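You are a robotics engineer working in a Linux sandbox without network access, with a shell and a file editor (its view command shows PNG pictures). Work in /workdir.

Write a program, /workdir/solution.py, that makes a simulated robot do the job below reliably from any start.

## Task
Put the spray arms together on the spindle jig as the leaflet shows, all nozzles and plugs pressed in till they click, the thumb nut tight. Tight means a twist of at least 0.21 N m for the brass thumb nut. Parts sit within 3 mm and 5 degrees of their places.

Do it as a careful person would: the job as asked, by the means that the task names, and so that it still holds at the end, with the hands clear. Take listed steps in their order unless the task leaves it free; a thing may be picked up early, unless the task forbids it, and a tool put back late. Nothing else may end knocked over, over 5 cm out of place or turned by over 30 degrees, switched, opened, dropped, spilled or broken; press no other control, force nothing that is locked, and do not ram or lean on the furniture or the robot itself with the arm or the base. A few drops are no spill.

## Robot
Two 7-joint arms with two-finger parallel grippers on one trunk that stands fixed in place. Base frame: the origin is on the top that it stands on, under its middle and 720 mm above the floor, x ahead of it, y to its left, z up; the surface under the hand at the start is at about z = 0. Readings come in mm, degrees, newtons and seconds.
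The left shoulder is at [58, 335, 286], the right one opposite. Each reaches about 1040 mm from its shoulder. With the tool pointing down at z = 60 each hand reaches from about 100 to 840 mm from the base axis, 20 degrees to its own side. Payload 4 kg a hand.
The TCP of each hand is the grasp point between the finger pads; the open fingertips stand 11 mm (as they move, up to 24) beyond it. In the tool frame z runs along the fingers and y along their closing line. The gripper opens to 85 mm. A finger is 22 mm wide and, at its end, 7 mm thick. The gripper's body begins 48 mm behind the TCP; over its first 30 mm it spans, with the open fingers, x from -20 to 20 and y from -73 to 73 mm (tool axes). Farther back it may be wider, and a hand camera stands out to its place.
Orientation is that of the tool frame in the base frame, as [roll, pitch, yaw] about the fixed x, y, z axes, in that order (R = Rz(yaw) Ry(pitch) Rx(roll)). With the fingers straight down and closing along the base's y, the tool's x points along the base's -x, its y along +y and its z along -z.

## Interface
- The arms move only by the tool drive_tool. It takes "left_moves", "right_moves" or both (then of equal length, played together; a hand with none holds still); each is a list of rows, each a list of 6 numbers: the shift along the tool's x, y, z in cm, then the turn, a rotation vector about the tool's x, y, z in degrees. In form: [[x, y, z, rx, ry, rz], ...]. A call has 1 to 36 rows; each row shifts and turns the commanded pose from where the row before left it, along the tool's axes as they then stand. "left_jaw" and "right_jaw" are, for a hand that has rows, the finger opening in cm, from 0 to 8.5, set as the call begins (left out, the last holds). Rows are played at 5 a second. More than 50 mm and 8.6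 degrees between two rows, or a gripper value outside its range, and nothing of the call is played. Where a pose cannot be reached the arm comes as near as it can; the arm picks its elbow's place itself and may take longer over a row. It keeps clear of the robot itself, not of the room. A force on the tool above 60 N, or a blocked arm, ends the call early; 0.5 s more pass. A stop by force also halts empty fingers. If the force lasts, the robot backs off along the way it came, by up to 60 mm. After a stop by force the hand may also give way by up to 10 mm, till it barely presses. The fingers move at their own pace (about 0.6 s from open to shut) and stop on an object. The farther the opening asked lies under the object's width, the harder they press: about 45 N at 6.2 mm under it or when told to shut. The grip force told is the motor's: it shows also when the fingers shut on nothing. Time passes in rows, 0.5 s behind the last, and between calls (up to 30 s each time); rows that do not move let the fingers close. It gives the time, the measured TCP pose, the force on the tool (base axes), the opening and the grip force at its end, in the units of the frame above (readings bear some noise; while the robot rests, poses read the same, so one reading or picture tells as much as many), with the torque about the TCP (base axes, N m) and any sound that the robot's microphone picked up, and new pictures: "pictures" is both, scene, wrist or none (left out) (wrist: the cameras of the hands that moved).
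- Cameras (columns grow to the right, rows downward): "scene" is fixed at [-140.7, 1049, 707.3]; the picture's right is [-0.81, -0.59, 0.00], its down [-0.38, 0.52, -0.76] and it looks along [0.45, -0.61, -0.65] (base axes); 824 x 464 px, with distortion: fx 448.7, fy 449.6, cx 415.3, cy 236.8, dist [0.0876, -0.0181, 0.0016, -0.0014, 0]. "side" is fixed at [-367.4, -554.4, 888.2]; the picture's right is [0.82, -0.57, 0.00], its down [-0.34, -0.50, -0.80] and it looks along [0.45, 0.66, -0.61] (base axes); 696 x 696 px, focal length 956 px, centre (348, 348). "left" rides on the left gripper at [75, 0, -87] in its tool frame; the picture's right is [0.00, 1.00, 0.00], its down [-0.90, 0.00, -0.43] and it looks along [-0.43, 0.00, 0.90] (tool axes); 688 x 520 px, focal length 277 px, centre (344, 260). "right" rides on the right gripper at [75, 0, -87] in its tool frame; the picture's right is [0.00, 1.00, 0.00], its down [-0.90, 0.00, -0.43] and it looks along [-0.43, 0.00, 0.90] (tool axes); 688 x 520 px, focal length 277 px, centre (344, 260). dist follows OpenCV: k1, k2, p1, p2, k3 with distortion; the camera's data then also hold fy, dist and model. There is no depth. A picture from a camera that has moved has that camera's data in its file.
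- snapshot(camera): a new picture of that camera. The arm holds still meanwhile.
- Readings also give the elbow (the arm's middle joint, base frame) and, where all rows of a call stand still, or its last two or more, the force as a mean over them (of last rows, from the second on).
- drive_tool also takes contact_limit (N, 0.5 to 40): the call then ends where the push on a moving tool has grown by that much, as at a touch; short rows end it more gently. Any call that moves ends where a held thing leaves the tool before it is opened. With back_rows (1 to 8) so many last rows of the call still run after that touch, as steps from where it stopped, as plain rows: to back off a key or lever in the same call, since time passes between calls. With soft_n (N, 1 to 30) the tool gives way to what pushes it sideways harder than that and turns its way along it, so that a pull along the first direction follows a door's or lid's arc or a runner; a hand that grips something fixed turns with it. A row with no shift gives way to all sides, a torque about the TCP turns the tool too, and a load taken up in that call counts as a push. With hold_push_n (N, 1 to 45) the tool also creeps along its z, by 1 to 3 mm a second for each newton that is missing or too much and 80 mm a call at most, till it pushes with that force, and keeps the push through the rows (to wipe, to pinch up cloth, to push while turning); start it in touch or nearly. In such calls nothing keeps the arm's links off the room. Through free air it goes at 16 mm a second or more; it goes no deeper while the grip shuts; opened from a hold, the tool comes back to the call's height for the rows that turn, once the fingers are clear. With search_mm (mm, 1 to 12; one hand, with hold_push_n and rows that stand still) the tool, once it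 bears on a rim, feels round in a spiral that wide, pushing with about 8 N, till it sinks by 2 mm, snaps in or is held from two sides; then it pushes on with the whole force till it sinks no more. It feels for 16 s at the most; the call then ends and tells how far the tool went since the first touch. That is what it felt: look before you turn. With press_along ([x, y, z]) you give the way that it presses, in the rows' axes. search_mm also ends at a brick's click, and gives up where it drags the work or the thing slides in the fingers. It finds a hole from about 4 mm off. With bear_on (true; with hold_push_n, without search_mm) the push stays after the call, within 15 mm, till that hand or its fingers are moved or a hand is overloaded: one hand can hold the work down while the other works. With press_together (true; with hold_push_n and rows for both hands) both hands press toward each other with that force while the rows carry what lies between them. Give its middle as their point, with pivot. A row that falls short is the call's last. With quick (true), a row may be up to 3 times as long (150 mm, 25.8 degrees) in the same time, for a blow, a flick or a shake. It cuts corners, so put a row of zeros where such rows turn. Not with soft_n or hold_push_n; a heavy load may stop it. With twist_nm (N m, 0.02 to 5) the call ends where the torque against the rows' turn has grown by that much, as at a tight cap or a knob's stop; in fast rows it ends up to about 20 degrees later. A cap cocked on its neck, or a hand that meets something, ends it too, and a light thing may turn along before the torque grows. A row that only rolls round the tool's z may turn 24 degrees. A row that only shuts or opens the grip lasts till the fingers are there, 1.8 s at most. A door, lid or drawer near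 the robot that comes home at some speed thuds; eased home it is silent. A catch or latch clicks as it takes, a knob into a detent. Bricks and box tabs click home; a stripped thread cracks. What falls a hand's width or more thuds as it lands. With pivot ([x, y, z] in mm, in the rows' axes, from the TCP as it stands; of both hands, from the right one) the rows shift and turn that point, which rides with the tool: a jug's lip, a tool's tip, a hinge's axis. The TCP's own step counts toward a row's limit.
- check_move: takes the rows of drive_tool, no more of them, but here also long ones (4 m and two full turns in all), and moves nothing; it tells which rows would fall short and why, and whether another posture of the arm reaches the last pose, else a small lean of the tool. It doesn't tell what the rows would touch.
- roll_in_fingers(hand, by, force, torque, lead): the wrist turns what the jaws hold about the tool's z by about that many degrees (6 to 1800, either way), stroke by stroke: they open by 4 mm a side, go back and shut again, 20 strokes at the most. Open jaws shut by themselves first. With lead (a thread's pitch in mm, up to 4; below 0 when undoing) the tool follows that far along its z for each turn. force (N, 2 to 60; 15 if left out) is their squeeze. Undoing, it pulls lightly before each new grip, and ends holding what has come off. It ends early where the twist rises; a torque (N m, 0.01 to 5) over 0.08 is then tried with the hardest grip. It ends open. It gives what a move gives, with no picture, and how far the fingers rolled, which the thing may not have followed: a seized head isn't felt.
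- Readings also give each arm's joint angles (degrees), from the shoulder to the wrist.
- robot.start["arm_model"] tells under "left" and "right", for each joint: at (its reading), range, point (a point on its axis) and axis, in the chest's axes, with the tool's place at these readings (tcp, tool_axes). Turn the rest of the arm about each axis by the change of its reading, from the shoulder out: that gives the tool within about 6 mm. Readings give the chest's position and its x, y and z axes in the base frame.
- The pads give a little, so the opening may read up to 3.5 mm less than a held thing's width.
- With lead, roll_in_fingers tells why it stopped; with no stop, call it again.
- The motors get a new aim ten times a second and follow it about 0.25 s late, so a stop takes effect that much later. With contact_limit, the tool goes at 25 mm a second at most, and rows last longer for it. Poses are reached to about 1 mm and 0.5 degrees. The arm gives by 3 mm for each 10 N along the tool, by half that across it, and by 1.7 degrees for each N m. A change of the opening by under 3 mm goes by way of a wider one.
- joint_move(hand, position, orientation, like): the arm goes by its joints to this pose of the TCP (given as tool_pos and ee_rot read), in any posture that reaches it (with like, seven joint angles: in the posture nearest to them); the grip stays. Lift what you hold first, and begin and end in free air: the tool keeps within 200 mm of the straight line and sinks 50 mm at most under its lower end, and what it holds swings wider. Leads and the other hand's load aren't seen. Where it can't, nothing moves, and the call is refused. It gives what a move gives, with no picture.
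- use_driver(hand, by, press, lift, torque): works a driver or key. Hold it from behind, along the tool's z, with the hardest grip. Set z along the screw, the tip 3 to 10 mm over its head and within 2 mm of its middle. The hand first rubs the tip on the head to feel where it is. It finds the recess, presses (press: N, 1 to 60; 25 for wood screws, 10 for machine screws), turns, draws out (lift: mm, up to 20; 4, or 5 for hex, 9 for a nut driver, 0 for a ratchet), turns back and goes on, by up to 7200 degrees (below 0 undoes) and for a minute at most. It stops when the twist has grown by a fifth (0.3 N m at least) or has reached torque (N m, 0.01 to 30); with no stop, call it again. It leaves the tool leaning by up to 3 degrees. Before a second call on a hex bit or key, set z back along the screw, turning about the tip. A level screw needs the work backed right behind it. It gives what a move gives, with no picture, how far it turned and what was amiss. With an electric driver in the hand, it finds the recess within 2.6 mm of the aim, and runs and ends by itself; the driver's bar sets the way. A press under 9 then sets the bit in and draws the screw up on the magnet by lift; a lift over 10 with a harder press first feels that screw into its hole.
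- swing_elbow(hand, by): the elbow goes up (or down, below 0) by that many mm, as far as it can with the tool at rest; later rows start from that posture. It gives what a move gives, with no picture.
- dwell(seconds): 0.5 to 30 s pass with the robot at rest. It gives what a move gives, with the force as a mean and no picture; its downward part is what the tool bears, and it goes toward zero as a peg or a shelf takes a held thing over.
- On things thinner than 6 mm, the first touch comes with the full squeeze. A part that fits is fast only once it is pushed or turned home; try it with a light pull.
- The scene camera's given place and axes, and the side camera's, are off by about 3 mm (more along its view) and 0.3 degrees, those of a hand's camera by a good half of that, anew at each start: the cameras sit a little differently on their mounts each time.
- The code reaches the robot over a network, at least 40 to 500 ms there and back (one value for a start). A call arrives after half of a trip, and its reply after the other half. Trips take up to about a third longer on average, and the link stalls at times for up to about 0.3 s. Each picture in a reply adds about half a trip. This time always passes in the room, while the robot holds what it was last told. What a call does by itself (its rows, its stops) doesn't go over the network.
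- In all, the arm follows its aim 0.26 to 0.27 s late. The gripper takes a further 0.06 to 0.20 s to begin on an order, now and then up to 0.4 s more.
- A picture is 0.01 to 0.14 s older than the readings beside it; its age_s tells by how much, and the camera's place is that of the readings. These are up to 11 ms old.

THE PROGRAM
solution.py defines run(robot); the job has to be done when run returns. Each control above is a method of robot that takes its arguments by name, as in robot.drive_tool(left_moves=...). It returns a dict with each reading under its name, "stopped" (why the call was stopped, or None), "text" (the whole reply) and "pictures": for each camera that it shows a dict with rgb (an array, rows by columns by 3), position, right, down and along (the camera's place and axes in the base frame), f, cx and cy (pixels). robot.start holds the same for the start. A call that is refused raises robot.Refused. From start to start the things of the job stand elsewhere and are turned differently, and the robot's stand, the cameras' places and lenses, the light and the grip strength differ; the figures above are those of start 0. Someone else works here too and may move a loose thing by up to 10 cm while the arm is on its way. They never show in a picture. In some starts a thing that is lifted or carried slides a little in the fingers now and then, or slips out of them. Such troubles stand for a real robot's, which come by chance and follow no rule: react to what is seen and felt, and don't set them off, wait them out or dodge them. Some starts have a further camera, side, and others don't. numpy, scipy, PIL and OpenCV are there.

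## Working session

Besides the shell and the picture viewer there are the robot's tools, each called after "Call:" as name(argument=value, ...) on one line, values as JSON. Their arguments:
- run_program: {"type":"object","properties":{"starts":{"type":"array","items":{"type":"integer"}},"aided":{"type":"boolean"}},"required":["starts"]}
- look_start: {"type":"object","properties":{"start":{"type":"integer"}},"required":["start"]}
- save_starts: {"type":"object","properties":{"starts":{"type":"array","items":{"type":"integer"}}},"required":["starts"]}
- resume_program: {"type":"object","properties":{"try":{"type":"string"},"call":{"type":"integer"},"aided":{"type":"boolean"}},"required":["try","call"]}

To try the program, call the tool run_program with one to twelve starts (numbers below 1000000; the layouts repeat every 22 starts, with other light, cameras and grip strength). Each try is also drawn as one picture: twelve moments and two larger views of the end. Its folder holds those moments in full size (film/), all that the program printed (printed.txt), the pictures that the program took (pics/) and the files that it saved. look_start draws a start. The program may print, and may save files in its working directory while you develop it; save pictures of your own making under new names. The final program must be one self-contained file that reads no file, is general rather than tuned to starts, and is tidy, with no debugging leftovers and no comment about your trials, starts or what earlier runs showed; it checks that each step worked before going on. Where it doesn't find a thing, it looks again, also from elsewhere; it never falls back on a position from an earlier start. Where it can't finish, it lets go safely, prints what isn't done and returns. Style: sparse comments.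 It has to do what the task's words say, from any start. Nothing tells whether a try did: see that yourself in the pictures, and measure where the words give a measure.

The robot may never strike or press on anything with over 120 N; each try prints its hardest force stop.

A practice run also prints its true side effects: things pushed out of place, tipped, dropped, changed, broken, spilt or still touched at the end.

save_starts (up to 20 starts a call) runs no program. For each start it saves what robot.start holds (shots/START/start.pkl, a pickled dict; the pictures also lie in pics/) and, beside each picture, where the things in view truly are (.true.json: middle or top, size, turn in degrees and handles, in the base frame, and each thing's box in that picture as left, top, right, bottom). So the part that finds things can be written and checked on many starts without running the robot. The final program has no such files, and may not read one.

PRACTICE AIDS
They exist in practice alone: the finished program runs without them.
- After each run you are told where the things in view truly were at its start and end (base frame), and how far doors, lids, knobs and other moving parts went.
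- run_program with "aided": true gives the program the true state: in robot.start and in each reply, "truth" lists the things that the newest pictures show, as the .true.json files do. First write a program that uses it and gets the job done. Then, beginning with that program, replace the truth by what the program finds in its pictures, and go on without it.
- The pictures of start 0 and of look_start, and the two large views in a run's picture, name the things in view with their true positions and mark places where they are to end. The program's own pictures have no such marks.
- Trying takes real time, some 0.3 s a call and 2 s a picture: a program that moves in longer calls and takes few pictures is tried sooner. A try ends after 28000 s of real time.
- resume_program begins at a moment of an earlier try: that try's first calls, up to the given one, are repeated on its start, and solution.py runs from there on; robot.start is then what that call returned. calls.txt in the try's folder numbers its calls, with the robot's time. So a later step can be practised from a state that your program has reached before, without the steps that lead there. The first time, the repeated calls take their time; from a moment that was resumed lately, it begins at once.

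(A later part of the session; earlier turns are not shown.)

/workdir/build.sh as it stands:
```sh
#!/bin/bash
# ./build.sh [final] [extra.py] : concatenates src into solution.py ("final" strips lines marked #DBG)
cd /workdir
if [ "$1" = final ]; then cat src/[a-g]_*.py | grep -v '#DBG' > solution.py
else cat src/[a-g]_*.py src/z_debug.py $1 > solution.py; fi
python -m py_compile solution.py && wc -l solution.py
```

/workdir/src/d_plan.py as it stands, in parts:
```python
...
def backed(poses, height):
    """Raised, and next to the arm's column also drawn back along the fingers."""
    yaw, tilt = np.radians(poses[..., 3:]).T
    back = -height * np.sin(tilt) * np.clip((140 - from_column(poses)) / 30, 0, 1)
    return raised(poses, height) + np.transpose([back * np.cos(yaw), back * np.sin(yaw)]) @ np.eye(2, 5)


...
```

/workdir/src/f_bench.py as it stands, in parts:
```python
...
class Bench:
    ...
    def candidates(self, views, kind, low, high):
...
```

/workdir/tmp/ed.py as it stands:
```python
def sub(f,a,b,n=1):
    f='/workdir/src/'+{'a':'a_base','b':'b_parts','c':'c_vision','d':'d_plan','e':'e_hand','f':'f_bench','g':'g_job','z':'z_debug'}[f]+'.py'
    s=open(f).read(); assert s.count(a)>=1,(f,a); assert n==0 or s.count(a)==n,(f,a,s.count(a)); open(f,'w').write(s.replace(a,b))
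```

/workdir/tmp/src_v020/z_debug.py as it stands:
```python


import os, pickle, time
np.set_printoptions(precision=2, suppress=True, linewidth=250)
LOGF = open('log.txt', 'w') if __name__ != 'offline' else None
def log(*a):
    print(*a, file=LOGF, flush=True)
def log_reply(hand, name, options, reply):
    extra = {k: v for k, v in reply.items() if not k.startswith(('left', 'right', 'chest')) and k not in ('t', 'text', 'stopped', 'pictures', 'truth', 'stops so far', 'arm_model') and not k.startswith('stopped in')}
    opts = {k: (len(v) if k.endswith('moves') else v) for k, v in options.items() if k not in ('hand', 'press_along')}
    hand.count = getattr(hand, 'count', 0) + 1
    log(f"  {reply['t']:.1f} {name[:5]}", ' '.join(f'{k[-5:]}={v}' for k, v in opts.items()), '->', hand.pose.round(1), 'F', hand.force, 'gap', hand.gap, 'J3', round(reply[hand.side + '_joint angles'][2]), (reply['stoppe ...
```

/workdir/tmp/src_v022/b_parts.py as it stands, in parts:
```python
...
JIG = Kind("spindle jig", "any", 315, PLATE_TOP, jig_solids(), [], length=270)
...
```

Call:
run_program(starts=[4,16,17,7,21,8,9,1,3,5,12,13], aided=true)

```text
start 4: the program ran to its end; ended at 1598 s after 757 calls; force stops 0; side effects: arm jig was pushed out of place; picture: runs/025_start4/film.png
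truly, at the start (base frame, mm): wash arm middle [364.0, 497.0, 9.0], turned 2.0 degrees; rinse arm middle [342.0, 56.0, 8.0], turned -2.0 degrees; bearing bush middle [435.0, 574.0, 6.0], turned -75.0 degrees; spacer sleeve middle [308.0, 687.0, 14.0], turned -162.0 degrees; thrust ring middle [134.0, 14.0, 5.0], turned 34.0 degrees; wash nozzle middle [46.0, 589.0, 12.0], turned -94.0 degrees; wash nozzle middle [519.0, 552.0, 12.0], turned 102.0 degrees; wash nozzle middle [81.0, 445.0, 12.0], turned -40.0 degrees; large end plug middle [125.0, 710.0, 12.0], turned -130.0 degrees; wash nozzle middle [174.0, 377.0, 12.0], turned -112.0 degrees; wash nozzle middle [429.0, 693.0, 12.0], turned -3.0 degrees; wash nozzle middle [505.0, 601.0, 12.0], turned -60.0 degrees; large end plug middle [576.0, 537.0, 12.0], turned -142.0 degrees; rinse nozzle middle [184.0, 75.0, 12.0], turned 79.0 degrees; small end plug middle [79.0, -54.0, 12.0], turned 27.0 degrees; small end plug middle [398.0, 4.0, 12.0], turned -165.0 degrees
truly, at the end (base frame, mm): wash arm middle [409.0, 255.0, 20.0], turned -89.0 degrees; rinse arm middle [363.0, 210.0, 33.0], turned 141.0 degrees; bearing bush middle [285.0, 221.0, 26.0], turned -149.0 degrees; spacer sleeve middle [346.0, 270.0, 25.0], turned -177.0 degrees; thrust ring middle [134.0, 14.0, 5.0], turned 34.0 degrees; wash nozzle middle [373.0, 288.0, 19.0], turned -21.0 degrees; wash nozzle middle [331.0, 311.0, 19.0], turned 131.0 degrees; wash nozzle middle [506.0, 668.0, 12.0], turned -166.0 degrees; large end plug middle [348.0, 429.0, 11.0], turned -12.0 degrees; wash nozzle middle [326.0, 286.0, 23.0], turned 30.0 degrees; wash nozzle middle [44.0, -89.0, 12.0], turned -31.0 degrees; wash nozzle middle [505.0, 601.0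, 12.0], turned -60.0 degrees; large end plug middle [341.0, 404.0, 12.0], turned 157.0 degrees; rinse nozzle middle [184.0, 75.0, 12.0], turned 79.0 degrees; small end plug middle [79.0, -54.0, 12.0], turned 27.0 degrees; small end plug middle [398.0, 4.0, 12.0], turned -165.0 degrees
the bearing bush slipped out of the fingers
the wash arm slipped out of the fingers
the wash arm could not be gripped
the wash arm could not be gripped
the wash arm could not be gripped
the wash arm was not where it had been seen
the wash arm could not be gripped
the wash nozzle slipped out of the fingers
the wash nozzle slipped out of the fingers
the wash nozzle does not sit in its place
the wash nozzle does not sit in its place
the wash nozzle does not sit in its place
the wash nozzle does not sit in its place
GAVE UP wash nozzle
the large end plug slipped out of the fingers
the large end plug does not sit in its place
the large end plug does not sit in its place
there is no room to handle the large end plug
there is no room to handle the large end plug
there is no room to handle the large end plug
there is no room to handle the large end plug
there is no room to handle the large end plug
GAVE UP large end plug
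the spacer sleeve slipped out of the fingers
the rinse arm could not be gripped
the rinse arm slipped out of the fingers
the rinse arm was not found
the rinse arm was not found
the rinse arm was not found
the rinse arm was not found
the rinse arm was not found
the rinse arm was not found
the rinse arm was not found
the rinse arm was not found
GAVE UP rinse arm
Stopped: the rinse arm was not found.
Not done: fit 6 x wash nozzle, fit 2 x large end plug, fit 1 x rinse arm, fit 4 x rinse nozzle, fit 2 x small end plug, fit 1 x thrust ring, fit 1 x thumb nut, tighten the thumb nut.

start 16: the program ran to its end; ended at 665 s after 281 calls; force stops 0; side effects: none; picture: runs/025_start16/film.png
truly, at the start (base frame, mm): wash arm middle [350.0, 592.0, 9.0], turned -2.0 degrees; rinse arm middle [353.0, 155.0, 8.0], turned 5.0 degrees; bearing bush middle [448.0, 732.0, 6.0], turned 135.0 degrees; spacer sleeve middle [438.0, 661.0, 14.0], turned 103.0 degrees; thrust ring middle [477.0, 81.0, 5.0], turned 87.0 degrees; wash nozzle middle [482.0, 680.0, 12.0], turned 12.0 degrees; wash nozzle middle [499.0, 812.0, 12.0], turned -110.0 degrees; wash nozzle middle [402.0, 826.0, 12.0], turned -92.0 degrees; large end plug middle [117.0, 748.0, 12.0], turned -133.0 degrees; wash nozzle middle [567.0, 697.0, 12.0], turned 48.0 degrees; wash nozzle middle [351.0, 835.0, 12.0], turned 98.0 degrees; wash nozzle middle [87.0, 510.0, 12.0], turned -11.0 degrees; large end plug middle [153.0, 624.0, 12.0], turned -140.0 degrees; rinse nozzle middle [171.0, 303.0, 12.0], turned -120.0 degrees; small end plug middle [160.0, 13.0, 12.0], turned -4.0 degrees; small end plug middle [139.0, 355.0, 12.0], turned 179.0 degrees
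truly, at the end (base frame, mm): wash arm middle [367.0, 452.0, 20.0], turned 45.0 degrees; rinse arm middle [353.0, 155.0, 8.0], turned 5.0 degrees; bearing bush middle [345.0, 370.0, 26.0], turned 165.0 degrees; spacer sleeve middle [438.0, 661.0, 14.0], turned 103.0 degrees; thrust ring middle [477.0, 81.0, 5.0], turned 87.0 degrees; wash nozzle middle [482.0, 680.0, 12.0], turned 12.0 degrees; wash nozzle middle [499.0, 812.0, 12.0], turned -110.0 degrees; wash nozzle middle [402.0, 826.0, 12.0], turned -92.0 degrees; large end plug middle [117.0, 748.0, 12.0], turned -133.0 degrees; wash nozzle middle [567.0, 697.0, 12.0], turned 48.0 degrees; wash nozzle middle [351.0, 835.0, 12.0], turned 98.0 degrees; wash nozzle middle [87.0, 510.0, 12.0], turned -11.0 degrees; large end plug middle [153.0, 624.0, 12.0], turned -140.0 degrees; rinse nozzle middle [171.0, 303.0, 12.0], turned -120.0 degrees; small end plug middle [160.0, 13.0, 12.0], turned -4.0 degrees; small end plug middle [139.0, 355.0, 12.0], turned 179.0 degrees
the bearing bush slipped out of the fingers
the wash arm slipped out of the fingers
the wash arm was not found
the wash arm was not found
the wash arm was not found
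the wash arm was not found
the wash arm was not found
the wash arm was not found
the wash arm was not found
the wash arm was not found
the wash arm was not found
GAVE UP wash arm
Stopped: the wash arm was not found.
Not done: fit 1 x wash arm, fit 6 x wash nozzle, fit 2 x large end plug, fit 1 x spacer sleeve, fit 1 x rinse arm, fit 4 x rinse nozzle, fit 2 x small end plug, fit 1 x thrust ring, fit 1 x thumb nut, tighten the thumb nut.

start 17: the program ran to its end; ended at 1223 s after 611 calls; force stops 0; side effects: none; picture: runs/025_start17/film.png
truly, at the start (base frame, mm): wash arm middle [350.0, 592.0, 9.0], turned -2.0 degrees; rinse arm middle [348.0, 140.0, 8.0], turned -4.0 degrees; bearing bush middle [455.0, 725.0, 6.0], turned -134.0 degrees; spacer sleeve middle [150.0, 562.0, 14.0], turned -79.0 degrees; thrust ring middle [450.0, 21.0, 5.0], turned 112.0 degrees; wash nozzle middle [350.0, 825.0, 12.0], turned 89.0 degrees; wash nozzle middle [87.0, 576.0, 12.0], turned -106.0 degrees; wash nozzle middle [475.0, 788.0, 12.0], turned -167.0 degrees; large end plug middle [83.0, 755.0, 12.0], turned -45.0 degrees; wash nozzle middle [583.0, 672.0, 12.0], turned 84.0 degrees; wash nozzle middle [301.0, 786.0, 12.0], turned 37.0 degrees; wash nozzle middle [234.0, 802.0, 12.0], turned -41.0 degrees; large end plug middle [176.0, 456.0, 12.0], turned 91.0 degrees; rinse nozzle middle [134.0, 154.0, 12.0], turned 166.0 degrees; small end plug middle [173.0, 314.0, 12.0], turned 143.0 degrees; small end plug middle [92.0, 35.0, 12.0], turned 69.0 degrees
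truly, at the end (base frame, mm): wash arm middle [345.0, 371.0, 41.0], turned -90.0 degrees; rinse arm middle [345.0, 370.0, 85.0], turned 0.0 degrees; bearing bush middle [345.0, 370.0, 26.0], turned 53.0 degrees; spacer sleeve middle [345.0, 369.0, 64.0], turned -135.0 degrees; thrust ring middle [344.0, 370.0, 97.0], turned -152.0 degrees; wash nozzle middle [346.0, 292.0, 53.0], turned 62.0 degrees; wash nozzle middle [293.0, 466.0, 23.0], turned -102.0 degrees; wash nozzle middle [475.0, 788.0, 12.0], turned -167.0 degrees; large end plug middle [346.0, 231.0, 53.0], turned -125.0 degrees; wash nozzle middle [583.0, 672.0, 12.0], turned 84.0 degrees; wash nozzle middle [372.0, 380.0, 23.0], turned 160.0 degrees; wash nozzle middle [346.0, 321.0, 53.0], turned -55.0 degrees; large end plug middle [497.0, 319.0, 11.0], turned -109.0 degrees; rinse nozzle middle [294.0, 370.0, 96.0], turned 168.0 degrees; small end plug middle [466.0, 371.0, 96.0], turned 116.0 degrees; small end plug middle [225.0, 370.0, 96.0], turned 56.0 degrees
the bearing bush slipped out of the fingers
the wash arm slipped out of the fingers
the wash nozzle slipped out of the fingers
the wash nozzle slipped out of the fingers
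the large end plug slipped out of the fingers
there is no room to handle the large end plug
there is no room to handle the large end plug
there is no room to handle the large end plug
there is no room to handle the large end plug
there is no room to handle the large end plug
there is no room to handle the large end plug
there is no room to handle the large end plug
there is no room to handle the large end plug
there is no room to handle the large end plug
there is no room to handle the large end plug
GAVE UP large end plug
the spacer sleeve slipped out of the fingers
the wash nozzle was not where it had been seen
the rinse arm slipped out of the fingers
the rinse nozzle slipped out of the fingers
the rinse nozzle slipped out of the fingers
the small end plug was not where it had been seen
the rinse nozzle slipped out of the fingers
the rinse nozzle was not where it had been seen
the small end plug slipped out of the fingers
the small end plug slipped out of the fingers
the small end plug slipped out of the fingers
the thrust ring slipped out of the fingers
the thumb nut slipped out of the fingers
Not done: fit 4 x wash nozzle, fit 1 x large end plug, fit 2 x rinse nozzle.

start 7: the program ran to its end; ended at 732 s after 278 calls; force stops 0; side effects: none; picture: runs/025_start7/film.png
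truly, at the start (base frame, mm): wash arm middle [207.0, 506.0, 9.0], turned 177.0 degrees; rinse arm middle [331.0, 56.0, 8.0], turned 1.0 degrees; bearing bush middle [609.0, 632.0, 6.0], turned -177.0 degrees; spacer sleeve middle [470.0, 580.0, 14.0], turned -170.0 degrees; thrust ring middle [443.0, -19.0, 5.0], turned -77.0 degrees; wash nozzle middle [212.0, 717.0, 12.0], turned -142.0 degrees; wash nozzle middle [165.0, 587.0, 12.0], turned 55.0 degrees; wash nozzle middle [106.0, 383.0, 12.0], turned 3.0 degrees; large end plug middle [534.0, 572.0, 12.0], turned 69.0 degrees; wash nozzle middle [170.0, 270.0, 12.0], turned 49.0 degrees; wash nozzle middle [499.0, 642.0, 12.0], turned -66.0 degrees; wash nozzle middle [341.0, 705.0, 12.0], turned 153.0 degrees; large end plug middle [663.0, 510.0, 12.0], turned -74.0 degrees; rinse nozzle middle [137.0, 163.0, 12.0], turned -8.0 degrees; small end plug middle [53.0, -129.0, 12.0], turned 147.0 degrees; small end plug middle [135.0, 43.0, 12.0], turned -94.0 degrees
truly, at the end (base frame, mm): wash arm middle [369.0, 341.0, 41.0], turned 113.0 degrees; rinse arm middle [331.0, 56.0, 8.0], turned 1.0 degrees; bearing bush middle [346.0, 270.0, 26.0], turned -6.0 degrees; spacer sleeve middle [470.0, 580.0, 14.0], turned -170.0 degrees; thrust ring middle [443.0, -19.0, 5.0], turned -77.0 degrees; wash nozzle middle [212.0, 717.0, 12.0], turned -142.0 degrees; wash nozzle middle [165.0, 587.0, 12.0], turned 55.0 degrees; wash nozzle middle [106.0, 383.0, 12.0], turned 3.0 degrees; large end plug middle [534.0, 572.0, 12.0], turned 69.0 degrees; wash nozzle middle [170.0, 270.0, 12.0], turned 49.0 degrees; wash nozzle middle [499.0, 642.0, 12.0], turned -66.0 degrees; wash nozzle middle [341.0, 705.0, 12.0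], turned 153.0 degrees; large end plug middle [663.0, 510.0, 12.0], turned -74.0 degrees; rinse nozzle middle [137.0, 163.0, 12.0], turned -8.0 degrees; small end plug middle [53.0, -129.0, 12.0], turned 147.0 degrees; small end plug middle [135.0, 43.0, 12.0], turned -94.0 degrees
the bearing bush slipped out of the fingers
the wash arm slipped out of the fingers
the wash arm was not found
the wash arm was not found
the wash arm was not found
the wash arm was not found
the wash arm was not found
the wash arm was not found
the wash arm was not found
the wash arm was not found
the wash arm was not found
GAVE UP wash arm
Stopped: the wash arm was not found.
Not done: fit 1 x wash arm, fit 6 x wash nozzle, fit 2 x large end plug, fit 1 x spacer sleeve, fit 1 x rinse arm, fit 4 x rinse nozzle, fit 2 x small end plug, fit 1 x thrust ring, fit 1 x thumb nut, tighten the thumb nut.

start 21: the program ran to its end; ended at 759 s after 302 calls; force stops 0; side effects: none; picture: runs/025_start21/film.png
truly, at the start (base frame, mm): wash arm middle [288.0, 542.0, 9.0], turned -1.0 degrees; rinse arm middle [275.0, 85.0, 8.0], turned -2.0 degrees; bearing bush middle [384.0, 644.0, 6.0], turned 65.0 degrees; spacer sleeve middle [467.0, 771.0, 14.0], turned 104.0 degrees; thrust ring middle [492.0, 63.0, 5.0], turned -70.0 degrees; wash nozzle middle [-18.0, 427.0, 12.0], turned 110.0 degrees; wash nozzle middle [98.0, 581.0, 12.0], turned 100.0 degrees; wash nozzle middle [279.0, 761.0, 12.0], turned 70.0 degrees; large end plug middle [389.0, 749.0, 12.0], turned -28.0 degrees; wash nozzle middle [247.0, 706.0, 16.0], turned 0.0 degrees; wash nozzle middle [101.0, 510.0, 12.0], turned -106.0 degrees; wash nozzle middle [603.0, 698.0, 12.0], turned -164.0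 degrees; large end plug middle [531.0, 646.0, 12.0], turned 25.0 degrees; rinse nozzle middle [131.0, 228.0, 12.0], turned -69.0 degrees; small end plug middle [78.0, 247.0, 12.0], turned -29.0 degrees; small end plug middle [-26.0, 138.0, 12.0], turned 142.0 degrees
truly, at the end (base frame, mm): wash arm middle [341.0, 385.0, 20.0], turned -94.0 degrees; rinse arm middle [275.0, 85.0, 8.0], turned -2.0 degrees; bearing bush middle [295.0, 320.0, 26.0], turned -16.0 degrees; spacer sleeve middle [467.0, 771.0, 14.0], turned 104.0 degrees; thrust ring middle [492.0, 63.0, 5.0], turned -70.0 degrees; wash nozzle middle [-18.0, 427.0, 12.0], turned 110.0 degrees; wash nozzle middle [98.0, 581.0, 12.0], turned 100.0 degrees; wash nozzle middle [279.0, 761.0, 12.0], turned 70.0 degrees; large end plug middle [389.0, 749.0, 12.0], turned -28.0 degrees; wash nozzle middle [247.0, 706.0, 16.0], turned 0.0 degrees; wash nozzle middle [101.0, 510.0, 12.0], turned -106.0 degrees; wash nozzle middle [603.0, 698.0, 12.0], turned -164.0 degrees; large end plug middle [531.0, 646.0, 12.0], turned 25.0 degrees; rinse nozzle middle [131.0, 228.0, 12.0], turned -69.0 degrees; small end plug middle [78.0, 247.0, 12.0], turned -29.0 degrees; small end plug middle [-26.0, 138.0, 12.0], turned 142.0 degrees
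the bearing bush slipped out of the fingers
the wash arm slipped out of the fingers
the wash arm was not found
the wash arm was not found
the wash arm was not found
the wash arm was not found
the wash arm was not found
the wash arm was not found
the wash arm was not found
the wash arm was not found
the wash arm was not found
GAVE UP wash arm
Stopped: the wash arm was not found.
Not done: fit 1 x wash arm, fit 6 x wash nozzle, fit 2 x large end plug, fit 1 x spacer sleeve, fit 1 x rinse arm, fit 4 x rinse nozzle, fit 2 x small end plug, fit 1 x thrust ring, fit 1 x thumb nut, tighten the thumb nut.

start 8: the program ran to its end; ended at 683 s after 272 calls; force stops 0; side effects: none; picture: runs/025_start8/film.png
truly, at the start (base frame, mm): wash arm middle [295.0, 532.0, 9.0], turned 2.0 degrees; rinse arm middle [289.0, 96.0, 8.0], turned 6.0 degrees; bearing bush middle [408.0, 634.0, 6.0], turned 39.0 degrees; spacer sleeve middle [242.0, 749.0, 14.0], turned -45.0 degrees; thrust ring middle [54.0, 115.0, 5.0], turned -155.0 degrees; wash nozzle middle [127.0, 618.0, 12.0], turned -85.0 degrees; wash nozzle middle [452.0, 733.0, 12.0], turned 80.0 degrees; wash nozzle middle [506.0, 601.0, 12.0], turned 1.0 degrees; large end plug middle [36.0, 616.0, 12.0], turned -146.0 degrees; wash nozzle middle [329.0, 753.0, 12.0], turned 170.0 degrees; wash nozzle middle [129.0, 715.0, 12.0], turned -170.0 degrees; wash nozzle middle [372.0, 765.0, 12.0], turned 26.0 degrees; large end plug middle [193.0, 748.0, 12.0], turned -16.0 degrees; rinse nozzle middle [444.0, -9.0, 12.0], turned -102.0 degrees; small end plug middle [395.0, -29.0, 12.0], turned -27.0 degrees; small end plug middle [7.0, 225.0, 12.0], turned 167.0 degrees
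truly, at the end (base frame, mm): wash arm middle [367.0, 513.0, 9.0], turned -177.0 degrees; rinse arm middle [289.0, 96.0, 8.0], turned 6.0 degrees; bearing bush middle [295.0, 321.0, 26.0], turned -51.0 degrees; spacer sleeve middle [242.0, 749.0, 14.0], turned -45.0 degrees; thrust ring middle [54.0, 115.0, 5.0], turned -155.0 degrees; wash nozzle middle [127.0, 618.0, 12.0], turned -85.0 degrees; wash nozzle middle [452.0, 733.0, 12.0], turned 80.0 degrees; wash nozzle middle [508.0, 636.0, 12.0], turned -9.0 degrees; large end plug middle [36.0, 616.0, 12.0], turned -146.0 degrees; wash nozzle middle [329.0, 753.0, 12.0], turned 170.0 degrees; wash nozzle middle [129.0, 715.0, 12.0], turned -170.0 degrees; wash nozzle middle [372.0, 765.0, 12.0], turned 26.0 degrees; large end plug middle [193.0, 748.0, 12.0], turned -16.0 degrees; rinse nozzle middle [444.0, -9.0, 12.0], turned -102.0 degrees; small end plug middle [395.0, -29.0, 12.0], turned -27.0 degrees; small end plug middle [7.0, 225.0, 12.0], turned 167.0 degrees
the bearing bush slipped out of the fingers
the wash arm slipped out of the fingers
the wash arm was not where it had been seen
the wash arm was not found
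the wash arm was not found
the wash arm was not found
the wash arm was not found
the wash arm was not found
the wash arm was not found
the wash arm was not found
GAVE UP wash arm
Stopped: the wash arm was not found.
Not done: fit 1 x wash arm, fit 6 x wash nozzle, fit 2 x large end plug, fit 1 x spacer sleeve, fit 1 x rinse arm, fit 4 x rinse nozzle, fit 2 x small end plug, fit 1 x thrust ring, fit 1 x thumb nut, tighten the thumb nut.

start 9: the program ran to its end; ended at 740 s after 297 calls; force stops 0; side effects: none; picture: runs/025_start9/film.png
truly, at the start (base frame, mm): wash arm middle [251.0, 470.0, 9.0], turned 1.0 degrees; rinse arm middle [272.0, 52.0, 8.0], turned 2.0 degrees; bearing bush middle [570.0, 672.0, 6.0], turned -104.0 degrees; spacer sleeve middle [493.0, 559.0, 14.0], turned 22.0 degrees; thrust ring middle [530.0, -7.0, 5.0], turned 117.0 degrees; wash nozzle middle [373.0, 630.0, 12.0], turned -173.0 degrees; wash nozzle middle [26.0, 543.0, 12.0], turned -103.0 degrees; wash nozzle middle [396.0, 700.0, 12.0], turned -23.0 degrees; large end plug middle [265.0, 727.0, 12.0], turned 0.0 degrees; wash nozzle middle [121.0, 677.0, 12.0], turned 70.0 degrees; wash nozzle middle [370.0, 557.0, 12.0], turned 98.0 degrees; wash nozzle middle [29.0, 642.0, 12.0], turned -103.0 degrees; large end plug middle [435.0, 546.0, 12.0], turned -50.0 degrees; rinse nozzle middle [472.0, 25.0, 12.0], turned -136.0 degrees; small end plug middle [377.0, -29.0, 12.0], turned 0.0 degrees; small end plug middle [450.0, -48.0, 12.0], turned -36.0 degrees
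truly, at the end (base frame, mm): wash arm middle [298.0, 329.0, 20.0], turned -11.0 degrees; rinse arm middle [272.0, 52.0, 8.0], turned 2.0 degrees; bearing bush middle [295.0, 270.0, 26.0], turned 174.0 degrees; spacer sleeve middle [493.0, 559.0, 14.0], turned 22.0 degrees; thrust ring middle [530.0, -7.0, 5.0], turned 117.0 degrees; wash nozzle middle [373.0, 630.0, 12.0], turned -173.0 degrees; wash nozzle middle [26.0, 543.0, 12.0], turned -103.0 degrees; wash nozzle middle [396.0, 700.0, 12.0], turned -23.0 degrees; large end plug middle [265.0, 727.0, 12.0], turned 0.0 degrees; wash nozzle middle [121.0, 677.0, 12.0], turned 70.0 degrees; wash nozzle middle [370.0, 557.0, 12.0], turned 98.0 degrees; wash nozzle middle [29.0, 642.0, 12.0], turned -103.0 degrees; large end plug middle [435.0, 546.0, 12.0], turned -50.0 degrees; rinse nozzle middle [472.0, 25.0, 12.0], turned -136.0 degrees; small end plug middle [377.0, -29.0, 12.0], turned 0.0 degrees; small end plug middle [450.0, -48.0, 12.0], turned -36.0 degrees
the bearing bush slipped out of the fingers
the wash arm slipped out of the fingers
the wash arm slipped out of the fingers
the wash arm was not found
the wash arm was not found
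the wash arm was not found
the wash arm was not found
the wash arm was not found
the wash arm was not found
the wash arm was not found
the wash arm was not found
GAVE UP wash arm
Stopped: the wash arm was not found.
Not done: fit 1 x wash arm, fit 6 x wash nozzle, fit 2 x large end plug, fit 1 x spacer sleeve, fit 1 x rinse arm, fit 4 x rinse nozzle, fit 2 x small end plug, fit 1 x thrust ring, fit 1 x thumb nut, tighten the thumb nut.

start 1: the program ran to its end; ended at 1346 s after 643 calls; force stops 0; side effects: none; picture: runs/025_start1/film.png
truly, at the start (base frame, mm): wash arm middle [334.0, 494.0, 9.0], turned -5.0 degrees; rinse arm middle [321.0, 45.0, 8.0], turned 11.0 degrees; bearing bush middle [471.0, 629.0, 6.0], turned 165.0 degrees; spacer sleeve middle [453.0, 570.0, 14.0], turned -18.0 degrees; thrust ring middle [171.0, -35.0, 5.0], turned -89.0 degrees; wash nozzle middle [263.0, 699.0, 12.0], turned -146.0 degrees; wash nozzle middle [179.0, 721.0, 12.0], turned -153.0 degrees; wash nozzle middle [496.0, 563.0, 12.0], turned -54.0 degrees; large end plug middle [144.0, 263.0, 12.0], turned -104.0 degrees; wash nozzle middle [399.0, 709.0, 12.0], turned 175.0 degrees; wash nozzle middle [178.0, 413.0, 12.0], turned -125.0 degrees; wash nozzle middle [185.0, 612.0, 12.0], turned 164.0 degrees; large end plug middle [326.0, 686.0, 12.0], turned 55.0 degrees; rinse nozzle middle [580.0, -111.0, 12.0], turned -39.0 degrees; small end plug middle [136.0, 182.0, 12.0], turned -16.0 degrees; small end plug middle [94.0, -26.0, 12.0], turned 166.0 degrees
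truly, at the end (base frame, mm): wash arm middle [345.0, 270.0, 41.0], turned -90.0 degrees; rinse arm middle [351.0, 132.0, 57.0], turned 6.0 degrees; bearing bush middle [345.0, 270.0, 26.0], turned 102.0 degrees; spacer sleeve middle [346.0, 270.0, 64.0], turned -42.0 degrees; thrust ring middle [171.0, -35.0, 5.0], turned -89.0 degrees; wash nozzle middle [318.0, 434.0, 11.0], turned -9.0 degrees; wash nozzle middle [307.0, 689.0, 8.0], turned -164.0 degrees; wash nozzle middle [345.0, 349.0, 53.0], turned -92.0 degrees; large end plug middle [223.0, 70.0, 11.0], turned -121.0 degrees; wash nozzle middle [399.0, 709.0, 12.0], turned 175.0 degrees; wash nozzle middle [254.0, 427.0, 8.0], turned 75.0 degrees; wash nozzle middle [345.0, 320.0, 53.0], turned 30.0 degrees; large end plug middle [535.0, 619.0, 11.0], turned -121.0 degrees; rinse nozzle middle [580.0, -111.0, 12.0], turned -39.0 degrees; small end plug middle [136.0, 182.0, 12.0], turned -16.0 degrees; small end plug middle [94.0, -26.0, 12.0], turned 166.0 degrees
the bearing bush slipped out of the fingers
the wash arm was not where it had been seen
the wash arm slipped out of the fingers
the wash nozzle slipped out of the fingers
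the wash nozzle slipped out of the fingers
the wash nozzle was not where it had been seen
the wash nozzle slipped out of the fingers
the large end plug was not where it had been seen
the large end plug slipped out of the fingers
the large end plug could not be gripped
the large end plug slipped out of the fingers
the wash nozzle was not where it had been seen
the large end plug slipped out of the fingers
the spacer sleeve was not where it had been seen
the large end plug was not where it had been seen
GAVE UP large end plug
the spacer sleeve slipped out of the fingers
the rinse arm slipped out of the fingers
the rinse arm was not found
the rinse arm was not found
the rinse arm was not found
the rinse arm was not found
the rinse arm was not found
the rinse arm was not found
the rinse arm was not found
the rinse arm was not found
the rinse arm was not found
GAVE UP rinse arm
Stopped: the rinse arm was not found.
Not done: fit 4 x wash nozzle, fit 2 x large end plug, fit 1 x rinse arm, fit 4 x rinse nozzle, fit 2 x small end plug, fit 1 x thrust ring, fit 1 x thumb nut, tighten the thumb nut.

start 3: the program ran to its end; ended at 1400 s after 713 calls; force stops 0; side effects: none; picture: runs/025_start3/film.png
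truly, at the start (base frame, mm): wash arm middle [262.0, 580.0, 9.0], turned 5.0 degrees; rinse arm middle [356.0, 162.0, 8.0], turned 1.0 degrees; bearing bush middle [144.0, 680.0, 6.0], turned 46.0 degrees; spacer sleeve middle [505.0, 621.0, 14.0], turned -163.0 degrees; thrust ring middle [83.0, 91.0, 5.0], turned -162.0 degrees; wash nozzle middle [470.0, 677.0, 12.0], turned 59.0 degrees; wash nozzle middle [555.0, 688.0, 12.0], turned 128.0 degrees; wash nozzle middle [515.0, 723.0, 12.0], turned -21.0 degrees; large end plug middle [258.0, 805.0, 12.0], turned 178.0 degrees; wash nozzle middle [96.0, 684.0, 12.0], turned 13.0 degrees; wash nozzle middle [430.0, 649.0, 12.0], turned -92.0 degrees; wash nozzle middle [321.0, 815.0, 12.0], turned 0.0 degrees; large end plug middle [372.0, 837.0, 12.0], turned -33.0 degrees; rinse nozzle middle [162.0, 195.0, 12.0], turned -4.0 degrees; small end plug middle [160.0, 362.0, 12.0], turned -148.0 degrees; small end plug middle [501.0, 8.0, 12.0], turned -159.0 degrees
truly, at the end (base frame, mm): wash arm middle [345.0, 371.0, 41.0], turned -90.0 degrees; rinse arm middle [345.0, 370.0, 85.0], turned 180.0 degrees; spacer sleeve middle [345.0, 370.0, 64.0], turned 170.0 degrees; thrust ring middle [345.0, 370.0, 97.0], turned 152.0 degrees; wash nozzle middle [498.0, 462.0, 8.0], turned -166.0 degrees; wash nozzle middle [565.0, 670.0, 12.0], turned -166.0 degrees; wash nozzle middle [344.0, 292.0, 53.0], turned -130.0 degrees; large end plug middle [345.0, 511.0, 53.0], turned 22.0 degrees; wash nozzle middle [605.0, 730.0, 12.0], turned 159.0 degrees; wash nozzle middle [344.0, 321.0, 53.0], turned -51.0 degrees; large end plug middle [344.0, 231.0, 53.0], turned -135.0 degrees; rinse nozzle middle [526.0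, 89.0, 12.0], turned -163.0 degrees; small end plug middle [150.0, 346.0, 12.0], turned 53.0 degrees; small end plug middle [465.0, 370.0, 96.0], turned 120.0 degrees; rinse nozzle middle [293.0, 370.0, 95.0], turned 81.0 degrees; rinse nozzle middle [397.0, 370.0, 95.0], turned 155.0 degrees
the bearing bush slipped out of the fingers
the wash arm slipped out of the fingers
the wash nozzle slipped out of the fingers
the wash nozzle slipped out of the fingers
the wash nozzle was not where it had been seen
the wash nozzle slipped out of the fingers
the large end plug slipped out of the fingers
the large end plug slipped out of the fingers
the large end plug was not where it had been seen
the large end plug could not be gripped
the spacer sleeve slipped out of the fingers
the rinse arm slipped out of the fingers
the rinse nozzle slipped out of the fingers
the rinse nozzle slipped out of the fingers
the small end plug slipped out of the fingers
the small end plug slipped out of the fingers
the small end plug slipped out of the fingers
the small end plug slipped out of the fingers
there is no room to handle the small end plug
there is no room to handle the small end plug
there is no room to handle the small end plug
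there is no room to handle the small end plug
there is no room to handle the small end plug
there is no room to handle the small end plug
there is no room to handle the small end plug
there is no room to handle the small end plug
there is no room to handle the small end plug
there is no room to handle the small end plug
GAVE UP small end plug
the thrust ring slipped out of the fingers
the thumb nut slipped out of the fingers
the thumb nut slipped out of the fingers
the wash nozzle was not where it had been seen
Not done: fit 4 x wash nozzle, fit 2 x rinse nozzle, fit 1 x small end plug.

start 5: the program ran to its end; ended at 829 s after 299 calls; force stops 0; side effects: none; picture: runs/025_start5/film.png
truly, at the start (base frame, mm): wash arm middle [345.0, 512.0, 9.0], turned 1.0 degrees; rinse arm middle [353.0, 73.0, 8.0], turned -2.0 degrees; bearing bush middle [574.0, 627.0, 6.0], turned 165.0 degrees; spacer sleeve middle [510.0, 713.0, 14.0], turned -49.0 degrees; thrust ring middle [108.0, -78.0, 5.0], turned -138.0 degrees; wash nozzle middle [285.0, 717.0, 12.0], turned -78.0 degrees; wash nozzle middle [143.0, 459.0, 12.0], turned 67.0 degrees; wash nozzle middle [55.0, 459.0, 12.0], turned -14.0 degrees; large end plug middle [121.0, 628.0, 12.0], turned -155.0 degrees; wash nozzle middle [332.0, 704.0, 12.0], turned -68.0 degrees; wash nozzle middle [112.0, 579.0, 12.0], turned 14.0 degrees; wash nozzle middle [126.0, 674.0, 12.0], turned -31.0 degrees; large end plug middle [495.0, 589.0, 12.0], turned -40.0 degrees; rinse nozzle middle [560.0, -93.0, 12.0], turned -95.0 degrees; small end plug middle [275.0, 11.0, 12.0], turned 35.0 degrees; small end plug middle [404.0, -42.0, 12.0], turned 86.0 degrees
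truly, at the end (base frame, mm): wash arm middle [389.0, 435.0, 18.0], turned -41.0 degrees; rinse arm middle [353.0, 73.0, 8.0], turned -2.0 degrees; bearing bush middle [344.0, 270.0, 26.0], turned -83.0 degrees; spacer sleeve middle [510.0, 713.0, 14.0], turned -49.0 degrees; thrust ring middle [108.0, -78.0, 5.0], turned -138.0 degrees; wash nozzle middle [285.0, 717.0, 12.0], turned -78.0 degrees; wash nozzle middle [143.0, 459.0, 12.0], turned 67.0 degrees; wash nozzle middle [55.0, 459.0, 12.0], turned -14.0 degrees; large end plug middle [121.0, 628.0, 12.0], turned -155.0 degrees; wash nozzle middle [332.0, 704.0, 12.0], turned -68.0 degrees; wash nozzle middle [112.0, 579.0, 12.0], turned 14.0 degrees; wash nozzle middle [126.0, 674.0, 12.0], turned -31.0 degrees; large end plug middle [495.0, 589.0, 12.0], turned -40.0 degrees; rinse nozzle middle [560.0, -93.0, 12.0], turned -95.0 degrees; small end plug middle [275.0, 11.0, 12.0], turned 35.0 degrees; small end plug middle [404.0, -42.0, 12.0], turned 86.0 degrees
the large end plug was not where it had been seen
the bearing bush slipped out of the fingers
the bearing bush slipped out of the fingers
the wash arm was not where it had been seen
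the wash arm slipped out of the fingers
the wash arm was not found
the wash arm was not found
the wash arm was not found
the wash arm was not found
the wash arm was not found
the wash arm was not found
the wash arm was not found
the wash arm was not found
GAVE UP wash arm
Stopped: the wash arm was not found.
Not done: fit 1 x wash arm, fit 6 x wash nozzle, fit 2 x large end plug, fit 1 x spacer sleeve, fit 1 x rinse arm, fit 4 x rinse nozzle, fit 2 x small end plug, fit 1 x thrust ring, fit 1 x thumb nut, tighten the thumb nut.

start 12: the program ran to its end; ended at 790 s after 286 calls; force stops 0; side effects: none; picture: runs/025_start12/film.png
truly, at the start (base frame, mm): wash arm middle [339.0, 608.0, 9.0], turned -4.0 degrees; rinse arm middle [319.0, 169.0, 8.0], turned 3.0 degrees; bearing bush middle [593.0, 630.0, 6.0], turned -12.0 degrees; spacer sleeve middle [540.0, 640.0, 14.0], turned -55.0 degrees; thrust ring middle [582.0, 30.0, 5.0], turned -39.0 degrees; wash nozzle middle [231.0, 808.0, 12.0], turned 106.0 degrees; wash nozzle middle [345.0, 807.0, 12.0], turned -73.0 degrees; wash nozzle middle [67.0, 677.0, 12.0], turned 132.0 degrees; large end plug middle [414.0, 823.0, 12.0], turned -16.0 degrees; wash nozzle middle [126.0, 679.0, 12.0], turned -135.0 degrees; wash nozzle middle [622.0, 728.0, 12.0], turned 114.0 degrees; wash nozzle middle [123.0, 453.0, 12.0], turned 115.0 degrees; large end plug middle [426.0, 764.0, 12.0], turned -22.0 degrees; rinse nozzle middle [420.0, 113.0, 12.0], turned 88.0 degrees; small end plug middle [491.0, 75.0, 12.0], turned -26.0 degrees; small end plug middle [168.0, 66.0, 12.0], turned 135.0 degrees
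truly, at the end (base frame, mm): wash arm middle [391.0, 449.0, 30.0], turned 40.0 degrees; rinse arm middle [319.0, 169.0, 8.0], turned 3.0 degrees; bearing bush middle [345.0, 369.0, 26.0], turned -97.0 degrees; spacer sleeve middle [540.0, 640.0, 14.0], turned -55.0 degrees; thrust ring middle [582.0, 30.0, 5.0], turned -39.0 degrees; wash nozzle middle [231.0, 808.0, 12.0], turned 106.0 degrees; wash nozzle middle [345.0, 807.0, 12.0], turned -73.0 degrees; wash nozzle middle [67.0, 677.0, 12.0], turned 132.0 degrees; large end plug middle [414.0, 823.0, 12.0], turned -16.0 degrees; wash nozzle middle [126.0, 679.0, 12.0], turned -135.0 degrees; wash nozzle middle [622.0, 728.0, 12.0], turned 114.0 degrees; wash nozzle middle [123.0, 453.0, 12.0], turned 115.0 degrees; large end plug middle [426.0, 764.0, 12.0], turned -22.0 degrees; rinse nozzle middle [420.0, 113.0, 12.0], turned 88.0 degrees; small end plug middle [491.0, 75.0, 12.0], turned -26.0 degrees; small end plug middle [168.0, 66.0, 12.0], turned 135.0 degrees
the bearing bush slipped out of the fingers
the wash arm slipped out of the fingers
the wash arm was not found
the wash arm was not found
the wash arm was not found
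the wash arm was not found
the wash arm was not found
the wash arm was not found
the wash arm was not found
the wash arm was not found
the wash arm was not found
GAVE UP wash arm
Stopped: the wash arm was not found.
Not done: fit 1 x wash arm, fit 6 x wash nozzle, fit 2 x large end plug, fit 1 x spacer sleeve, fit 1 x rinse arm, fit 4 x rinse nozzle, fit 2 x small end plug, fit 1 x thrust ring, fit 1 x thumb nut, tighten the thumb nut.

start 13: the program ran to its end; ended at 846 s after 287 calls; force stops 0; side effects: none; picture: runs/025_start13/film.png
truly, at the start (base frame, mm): wash arm middle [341.0, 500.0, 9.0], turned -7.0 degrees; rinse arm middle [351.0, 66.0, 8.0], turned -1.0 degrees; bearing bush middle [552.0, 670.0, 6.0], turned -21.0 degrees; spacer sleeve middle [383.0, 724.0, 14.0], turned -151.0 degrees; thrust ring middle [412.0, -61.0, 5.0], turned -66.0 degrees; wash nozzle middle [255.0, 694.0, 12.0], turned -49.0 degrees; wash nozzle middle [137.0, 247.0, 12.0], turned 68.0 degrees; wash nozzle middle [137.0, 345.0, 12.0], turned -101.0 degrees; large end plug middle [141.0, 722.0, 12.0], turned -64.0 degrees; wash nozzle middle [150.0, 670.0, 12.0], turned -1.0 degrees; wash nozzle middle [249.0, 744.0, 12.0], turned -85.0 degrees; wash nozzle middle [536.0, 524.0, 12.0], turned 177.0 degrees; large end plug middle [439.0, 659.0, 12.0], turned 115.0 degrees; rinse nozzle middle [165.0, 149.0, 12.0], turned 107.0 degrees; small end plug middle [126.0, 68.0, 12.0], turned -87.0 degrees; small end plug middle [175.0, 210.0, 12.0], turned 94.0 degrees
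truly, at the end (base frame, mm): wash arm middle [375.0, 325.0, 39.0], turned -67.0 degrees; rinse arm middle [351.0, 66.0, 8.0], turned -1.0 degrees; bearing bush middle [345.0, 270.0, 26.0], turned 163.0 degrees; spacer sleeve middle [383.0, 724.0, 14.0], turned -151.0 degrees; thrust ring middle [412.0, -61.0, 5.0], turned -66.0 degrees; wash nozzle middle [255.0, 694.0, 12.0], turned -49.0 degrees; wash nozzle middle [137.0, 247.0, 12.0], turned 68.0 degrees; wash nozzle middle [137.0, 345.0, 12.0], turned -101.0 degrees; large end plug middle [141.0, 722.0, 12.0], turned -64.0 degrees; wash nozzle middle [150.0, 670.0, 12.0], turned -1.0 degrees; wash nozzle middle [249.0, 744.0, 12.0], turned -85.0 degrees; wash nozzle middle [536.0, 524.0, 12.0], turned 177.0 degrees; large end plug middle [439.0, 659.0, 12.0], turned 115.0 degrees; rinse nozzle middle [165.0, 149.0, 12.0], turned 107.0 degrees; small end plug middle [126.0, 68.0, 12.0], turned -87.0 degrees; small end plug middle [175.0, 210.0, 12.0], turned 94.0 degrees
the bearing bush slipped out of the fingers
the wash arm slipped out of the fingers
the wash arm was not found
the wash arm was not found
the wash arm was not found
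the wash arm was not found
the wash arm was not found
the wash arm was not found
the wash arm was not found
the wash arm was not found
the wash arm was not found
GAVE UP wash arm
Stopped: the wash arm was not found.
Not done: fit 1 x wash arm, fit 6 x wash nozzle, fit 2 x large end plug, fit 1 x spacer sleeve, fit 1 x rinse arm, fit 4 x rinse nozzle, fit 2 x small end plug, fit 1 x thrust ring, fit 1 x thumb nut, tighten the thumb nut.
```

```bash
cd /workdir
for s in 4 16 7 21 8 9 5 12 13 1 17 3; do echo "== $s"; grep -h -A12 "FORCED DROP [a-z]* arm" runs/025_start$s/log.txt | grep -E "FORCED|TRUTH" | cut -c1-150; done; ls runs/025_start16/film runs/025_start16/pics | head -30; python - <<'E'
import json,glob
f=sorted(glob.glob('/workdir/runs/025_start16/pics/*'))[-6:];print(f)
E
```

```text
== 4
FORCED DROP wash arm 0.45 [ 366.    427.4   112.4  -200.63   40.4 ]
   TRUTH wash arm [([356.0, 442.0, 16.0], 20)]
FORCED DROP rinse arm 0.92 [ 338.5  232.9  166.9 -218.1   -0.2]
   TRUTH rinse arm [([363.0, 210.0, 33.0], 8)]
== 16
FORCED DROP wash arm 0.72 [ 358.6   469.2   145.9  -136.03   40.1 ]
   TRUTH wash arm [([367.0, 452.0, 20.0], 0)]
== 7
FORCED DROP wash arm 0.92 [ 373.9  340.1  153.6 -248.3   39.9]
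   TRUTH wash arm [([369.0, 341.0, 41.0], 22)]
== 21
FORCED DROP wash arm 0.93 [ 376.2  372.6  156.4 -247.6   40.1]
   TRUTH wash arm [([341.0, 385.0, 20.0], 180)]
== 8
FORCED DROP wash arm 0.15 [ 315.1   517.4    86.   -186.17   40.3 ]
   TRUTH wash arm [([302.0, 508.0, 9.0], 0)]
== 9
FORCED DROP wash arm 0.51 [ 320.4   418.7   108.5  -208.96   40.  ]
   TRUTH wash arm [([323.0, 458.0, 9.0], 180)]
== 5
FORCED DROP wash arm 0.79 [ 365.6  430.9  145.1 -231.9    9.8]
   TRUTH wash arm [([389.0, 435.0, 18.0], 14)]
== 12
FORCED DROP wash arm 0.75 [ 363.5  479.9  191.9 -135.    39.8]
   TRUTH wash arm [([391.0, 449.0, 30.0], 154)]
== 13
FORCED DROP wash arm 0.91 [ 380.4   323.7   154.2  -247.57   40.  ]
   TRUTH wash arm [([375.0, 325.0, 39.0], 22)]
== 1
FORCED DROP wash arm 1.0 [ 344.4   263.3   163.2  -269.86   39.9 ]
   TRUTH wash arm [([345.0, 271.0, 41.0], 0)]
FORCED DROP rinse arm 0.83 [ 350.4  117.1  107.2 -172.5   -0.3]
   TRUTH rinse arm [([351.0, 132.0, 57.0], 0)]
== 17
FORCED DROP wash arm 0.25 [ 359.9   570.3    85.   -174.04   40.  ]
   TRUTH wash arm [([352.0, 556.0, 9.0], 0)]
FORCED DROP rinse arm 0.63 [ 365.1  170.    97.3 -183.9   -0. ]
   TRUTH rinse arm [([365.0, 175.0, 8.0], 0)]
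== 3
FORCED DROP wash arm 0.21 [ 279.5   563.6    86.6  -167.26   39.8 ]
   TRUTH wash arm [([284.0, 543.0, 9.0], 0)]
FORCED DROP rinse arm 0.24 [ 322.4  182.1  107.3 -179.4    0.1]
   TRUTH rinse arm [([384.0, 186.0, 8.0], 0)]
runs/025_start16/film:
00_0s.png
01_20s.png
02_36s.png
03_90s.png
04_116s.png
05_137s.png
06_165s.png
07_253s.png
08_328s.png
09_446s.png
10_546s.png
11_665s.png

runs/025_start16/pics:
000_left.json
000_left.png
000_right.json
000_right.png
000_scene.json
000_scene.png
000_side.json
000_side.png
004_left.json
004_left.png
006_left.json
006_left.png
009_left.json
009_left.png
011_left.json
['/workdir/runs/025_start16/pics/311_left.json', '/workdir/runs/025_start16/pics/311_left.png', '/workdir/runs/025_start16/pics/313_left.json', '/workdir/runs/025_start16/pics/313_left.png', '/workdir/runs/025_start16/pics/314_left.json', '/workdir/runs/025_start16/pics/314_left.png']
```

```bash
cd /workdir/tmp; cat > m25.py <<'E'
from vt import *
ims=[]
for s in (4,16,7,21,9,5,12,13,1):
    im=cv2.imread(sorted(glob.glob(f'/workdir/runs/025_start{s}/film/*'))[-1])
    if not ims: print(im.shape)
    h,w=im.shape[:2]
    im=cv2.resize(im[int(.15*h):int(.75*h),int(.2*w):int(.75*w)],(500,310),interpolation=cv2.INTER_AREA);cv2.putText(im,str(s),(5,20),0,.7,(0,0,255),2);ims.append(im)
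cv2.imwrite('a.png',np.vstack([np.hstack(ims[i:i+3]) for i in (0,3,6)]))
E
python m25.py
```

```text
(400, 640, 3)
```

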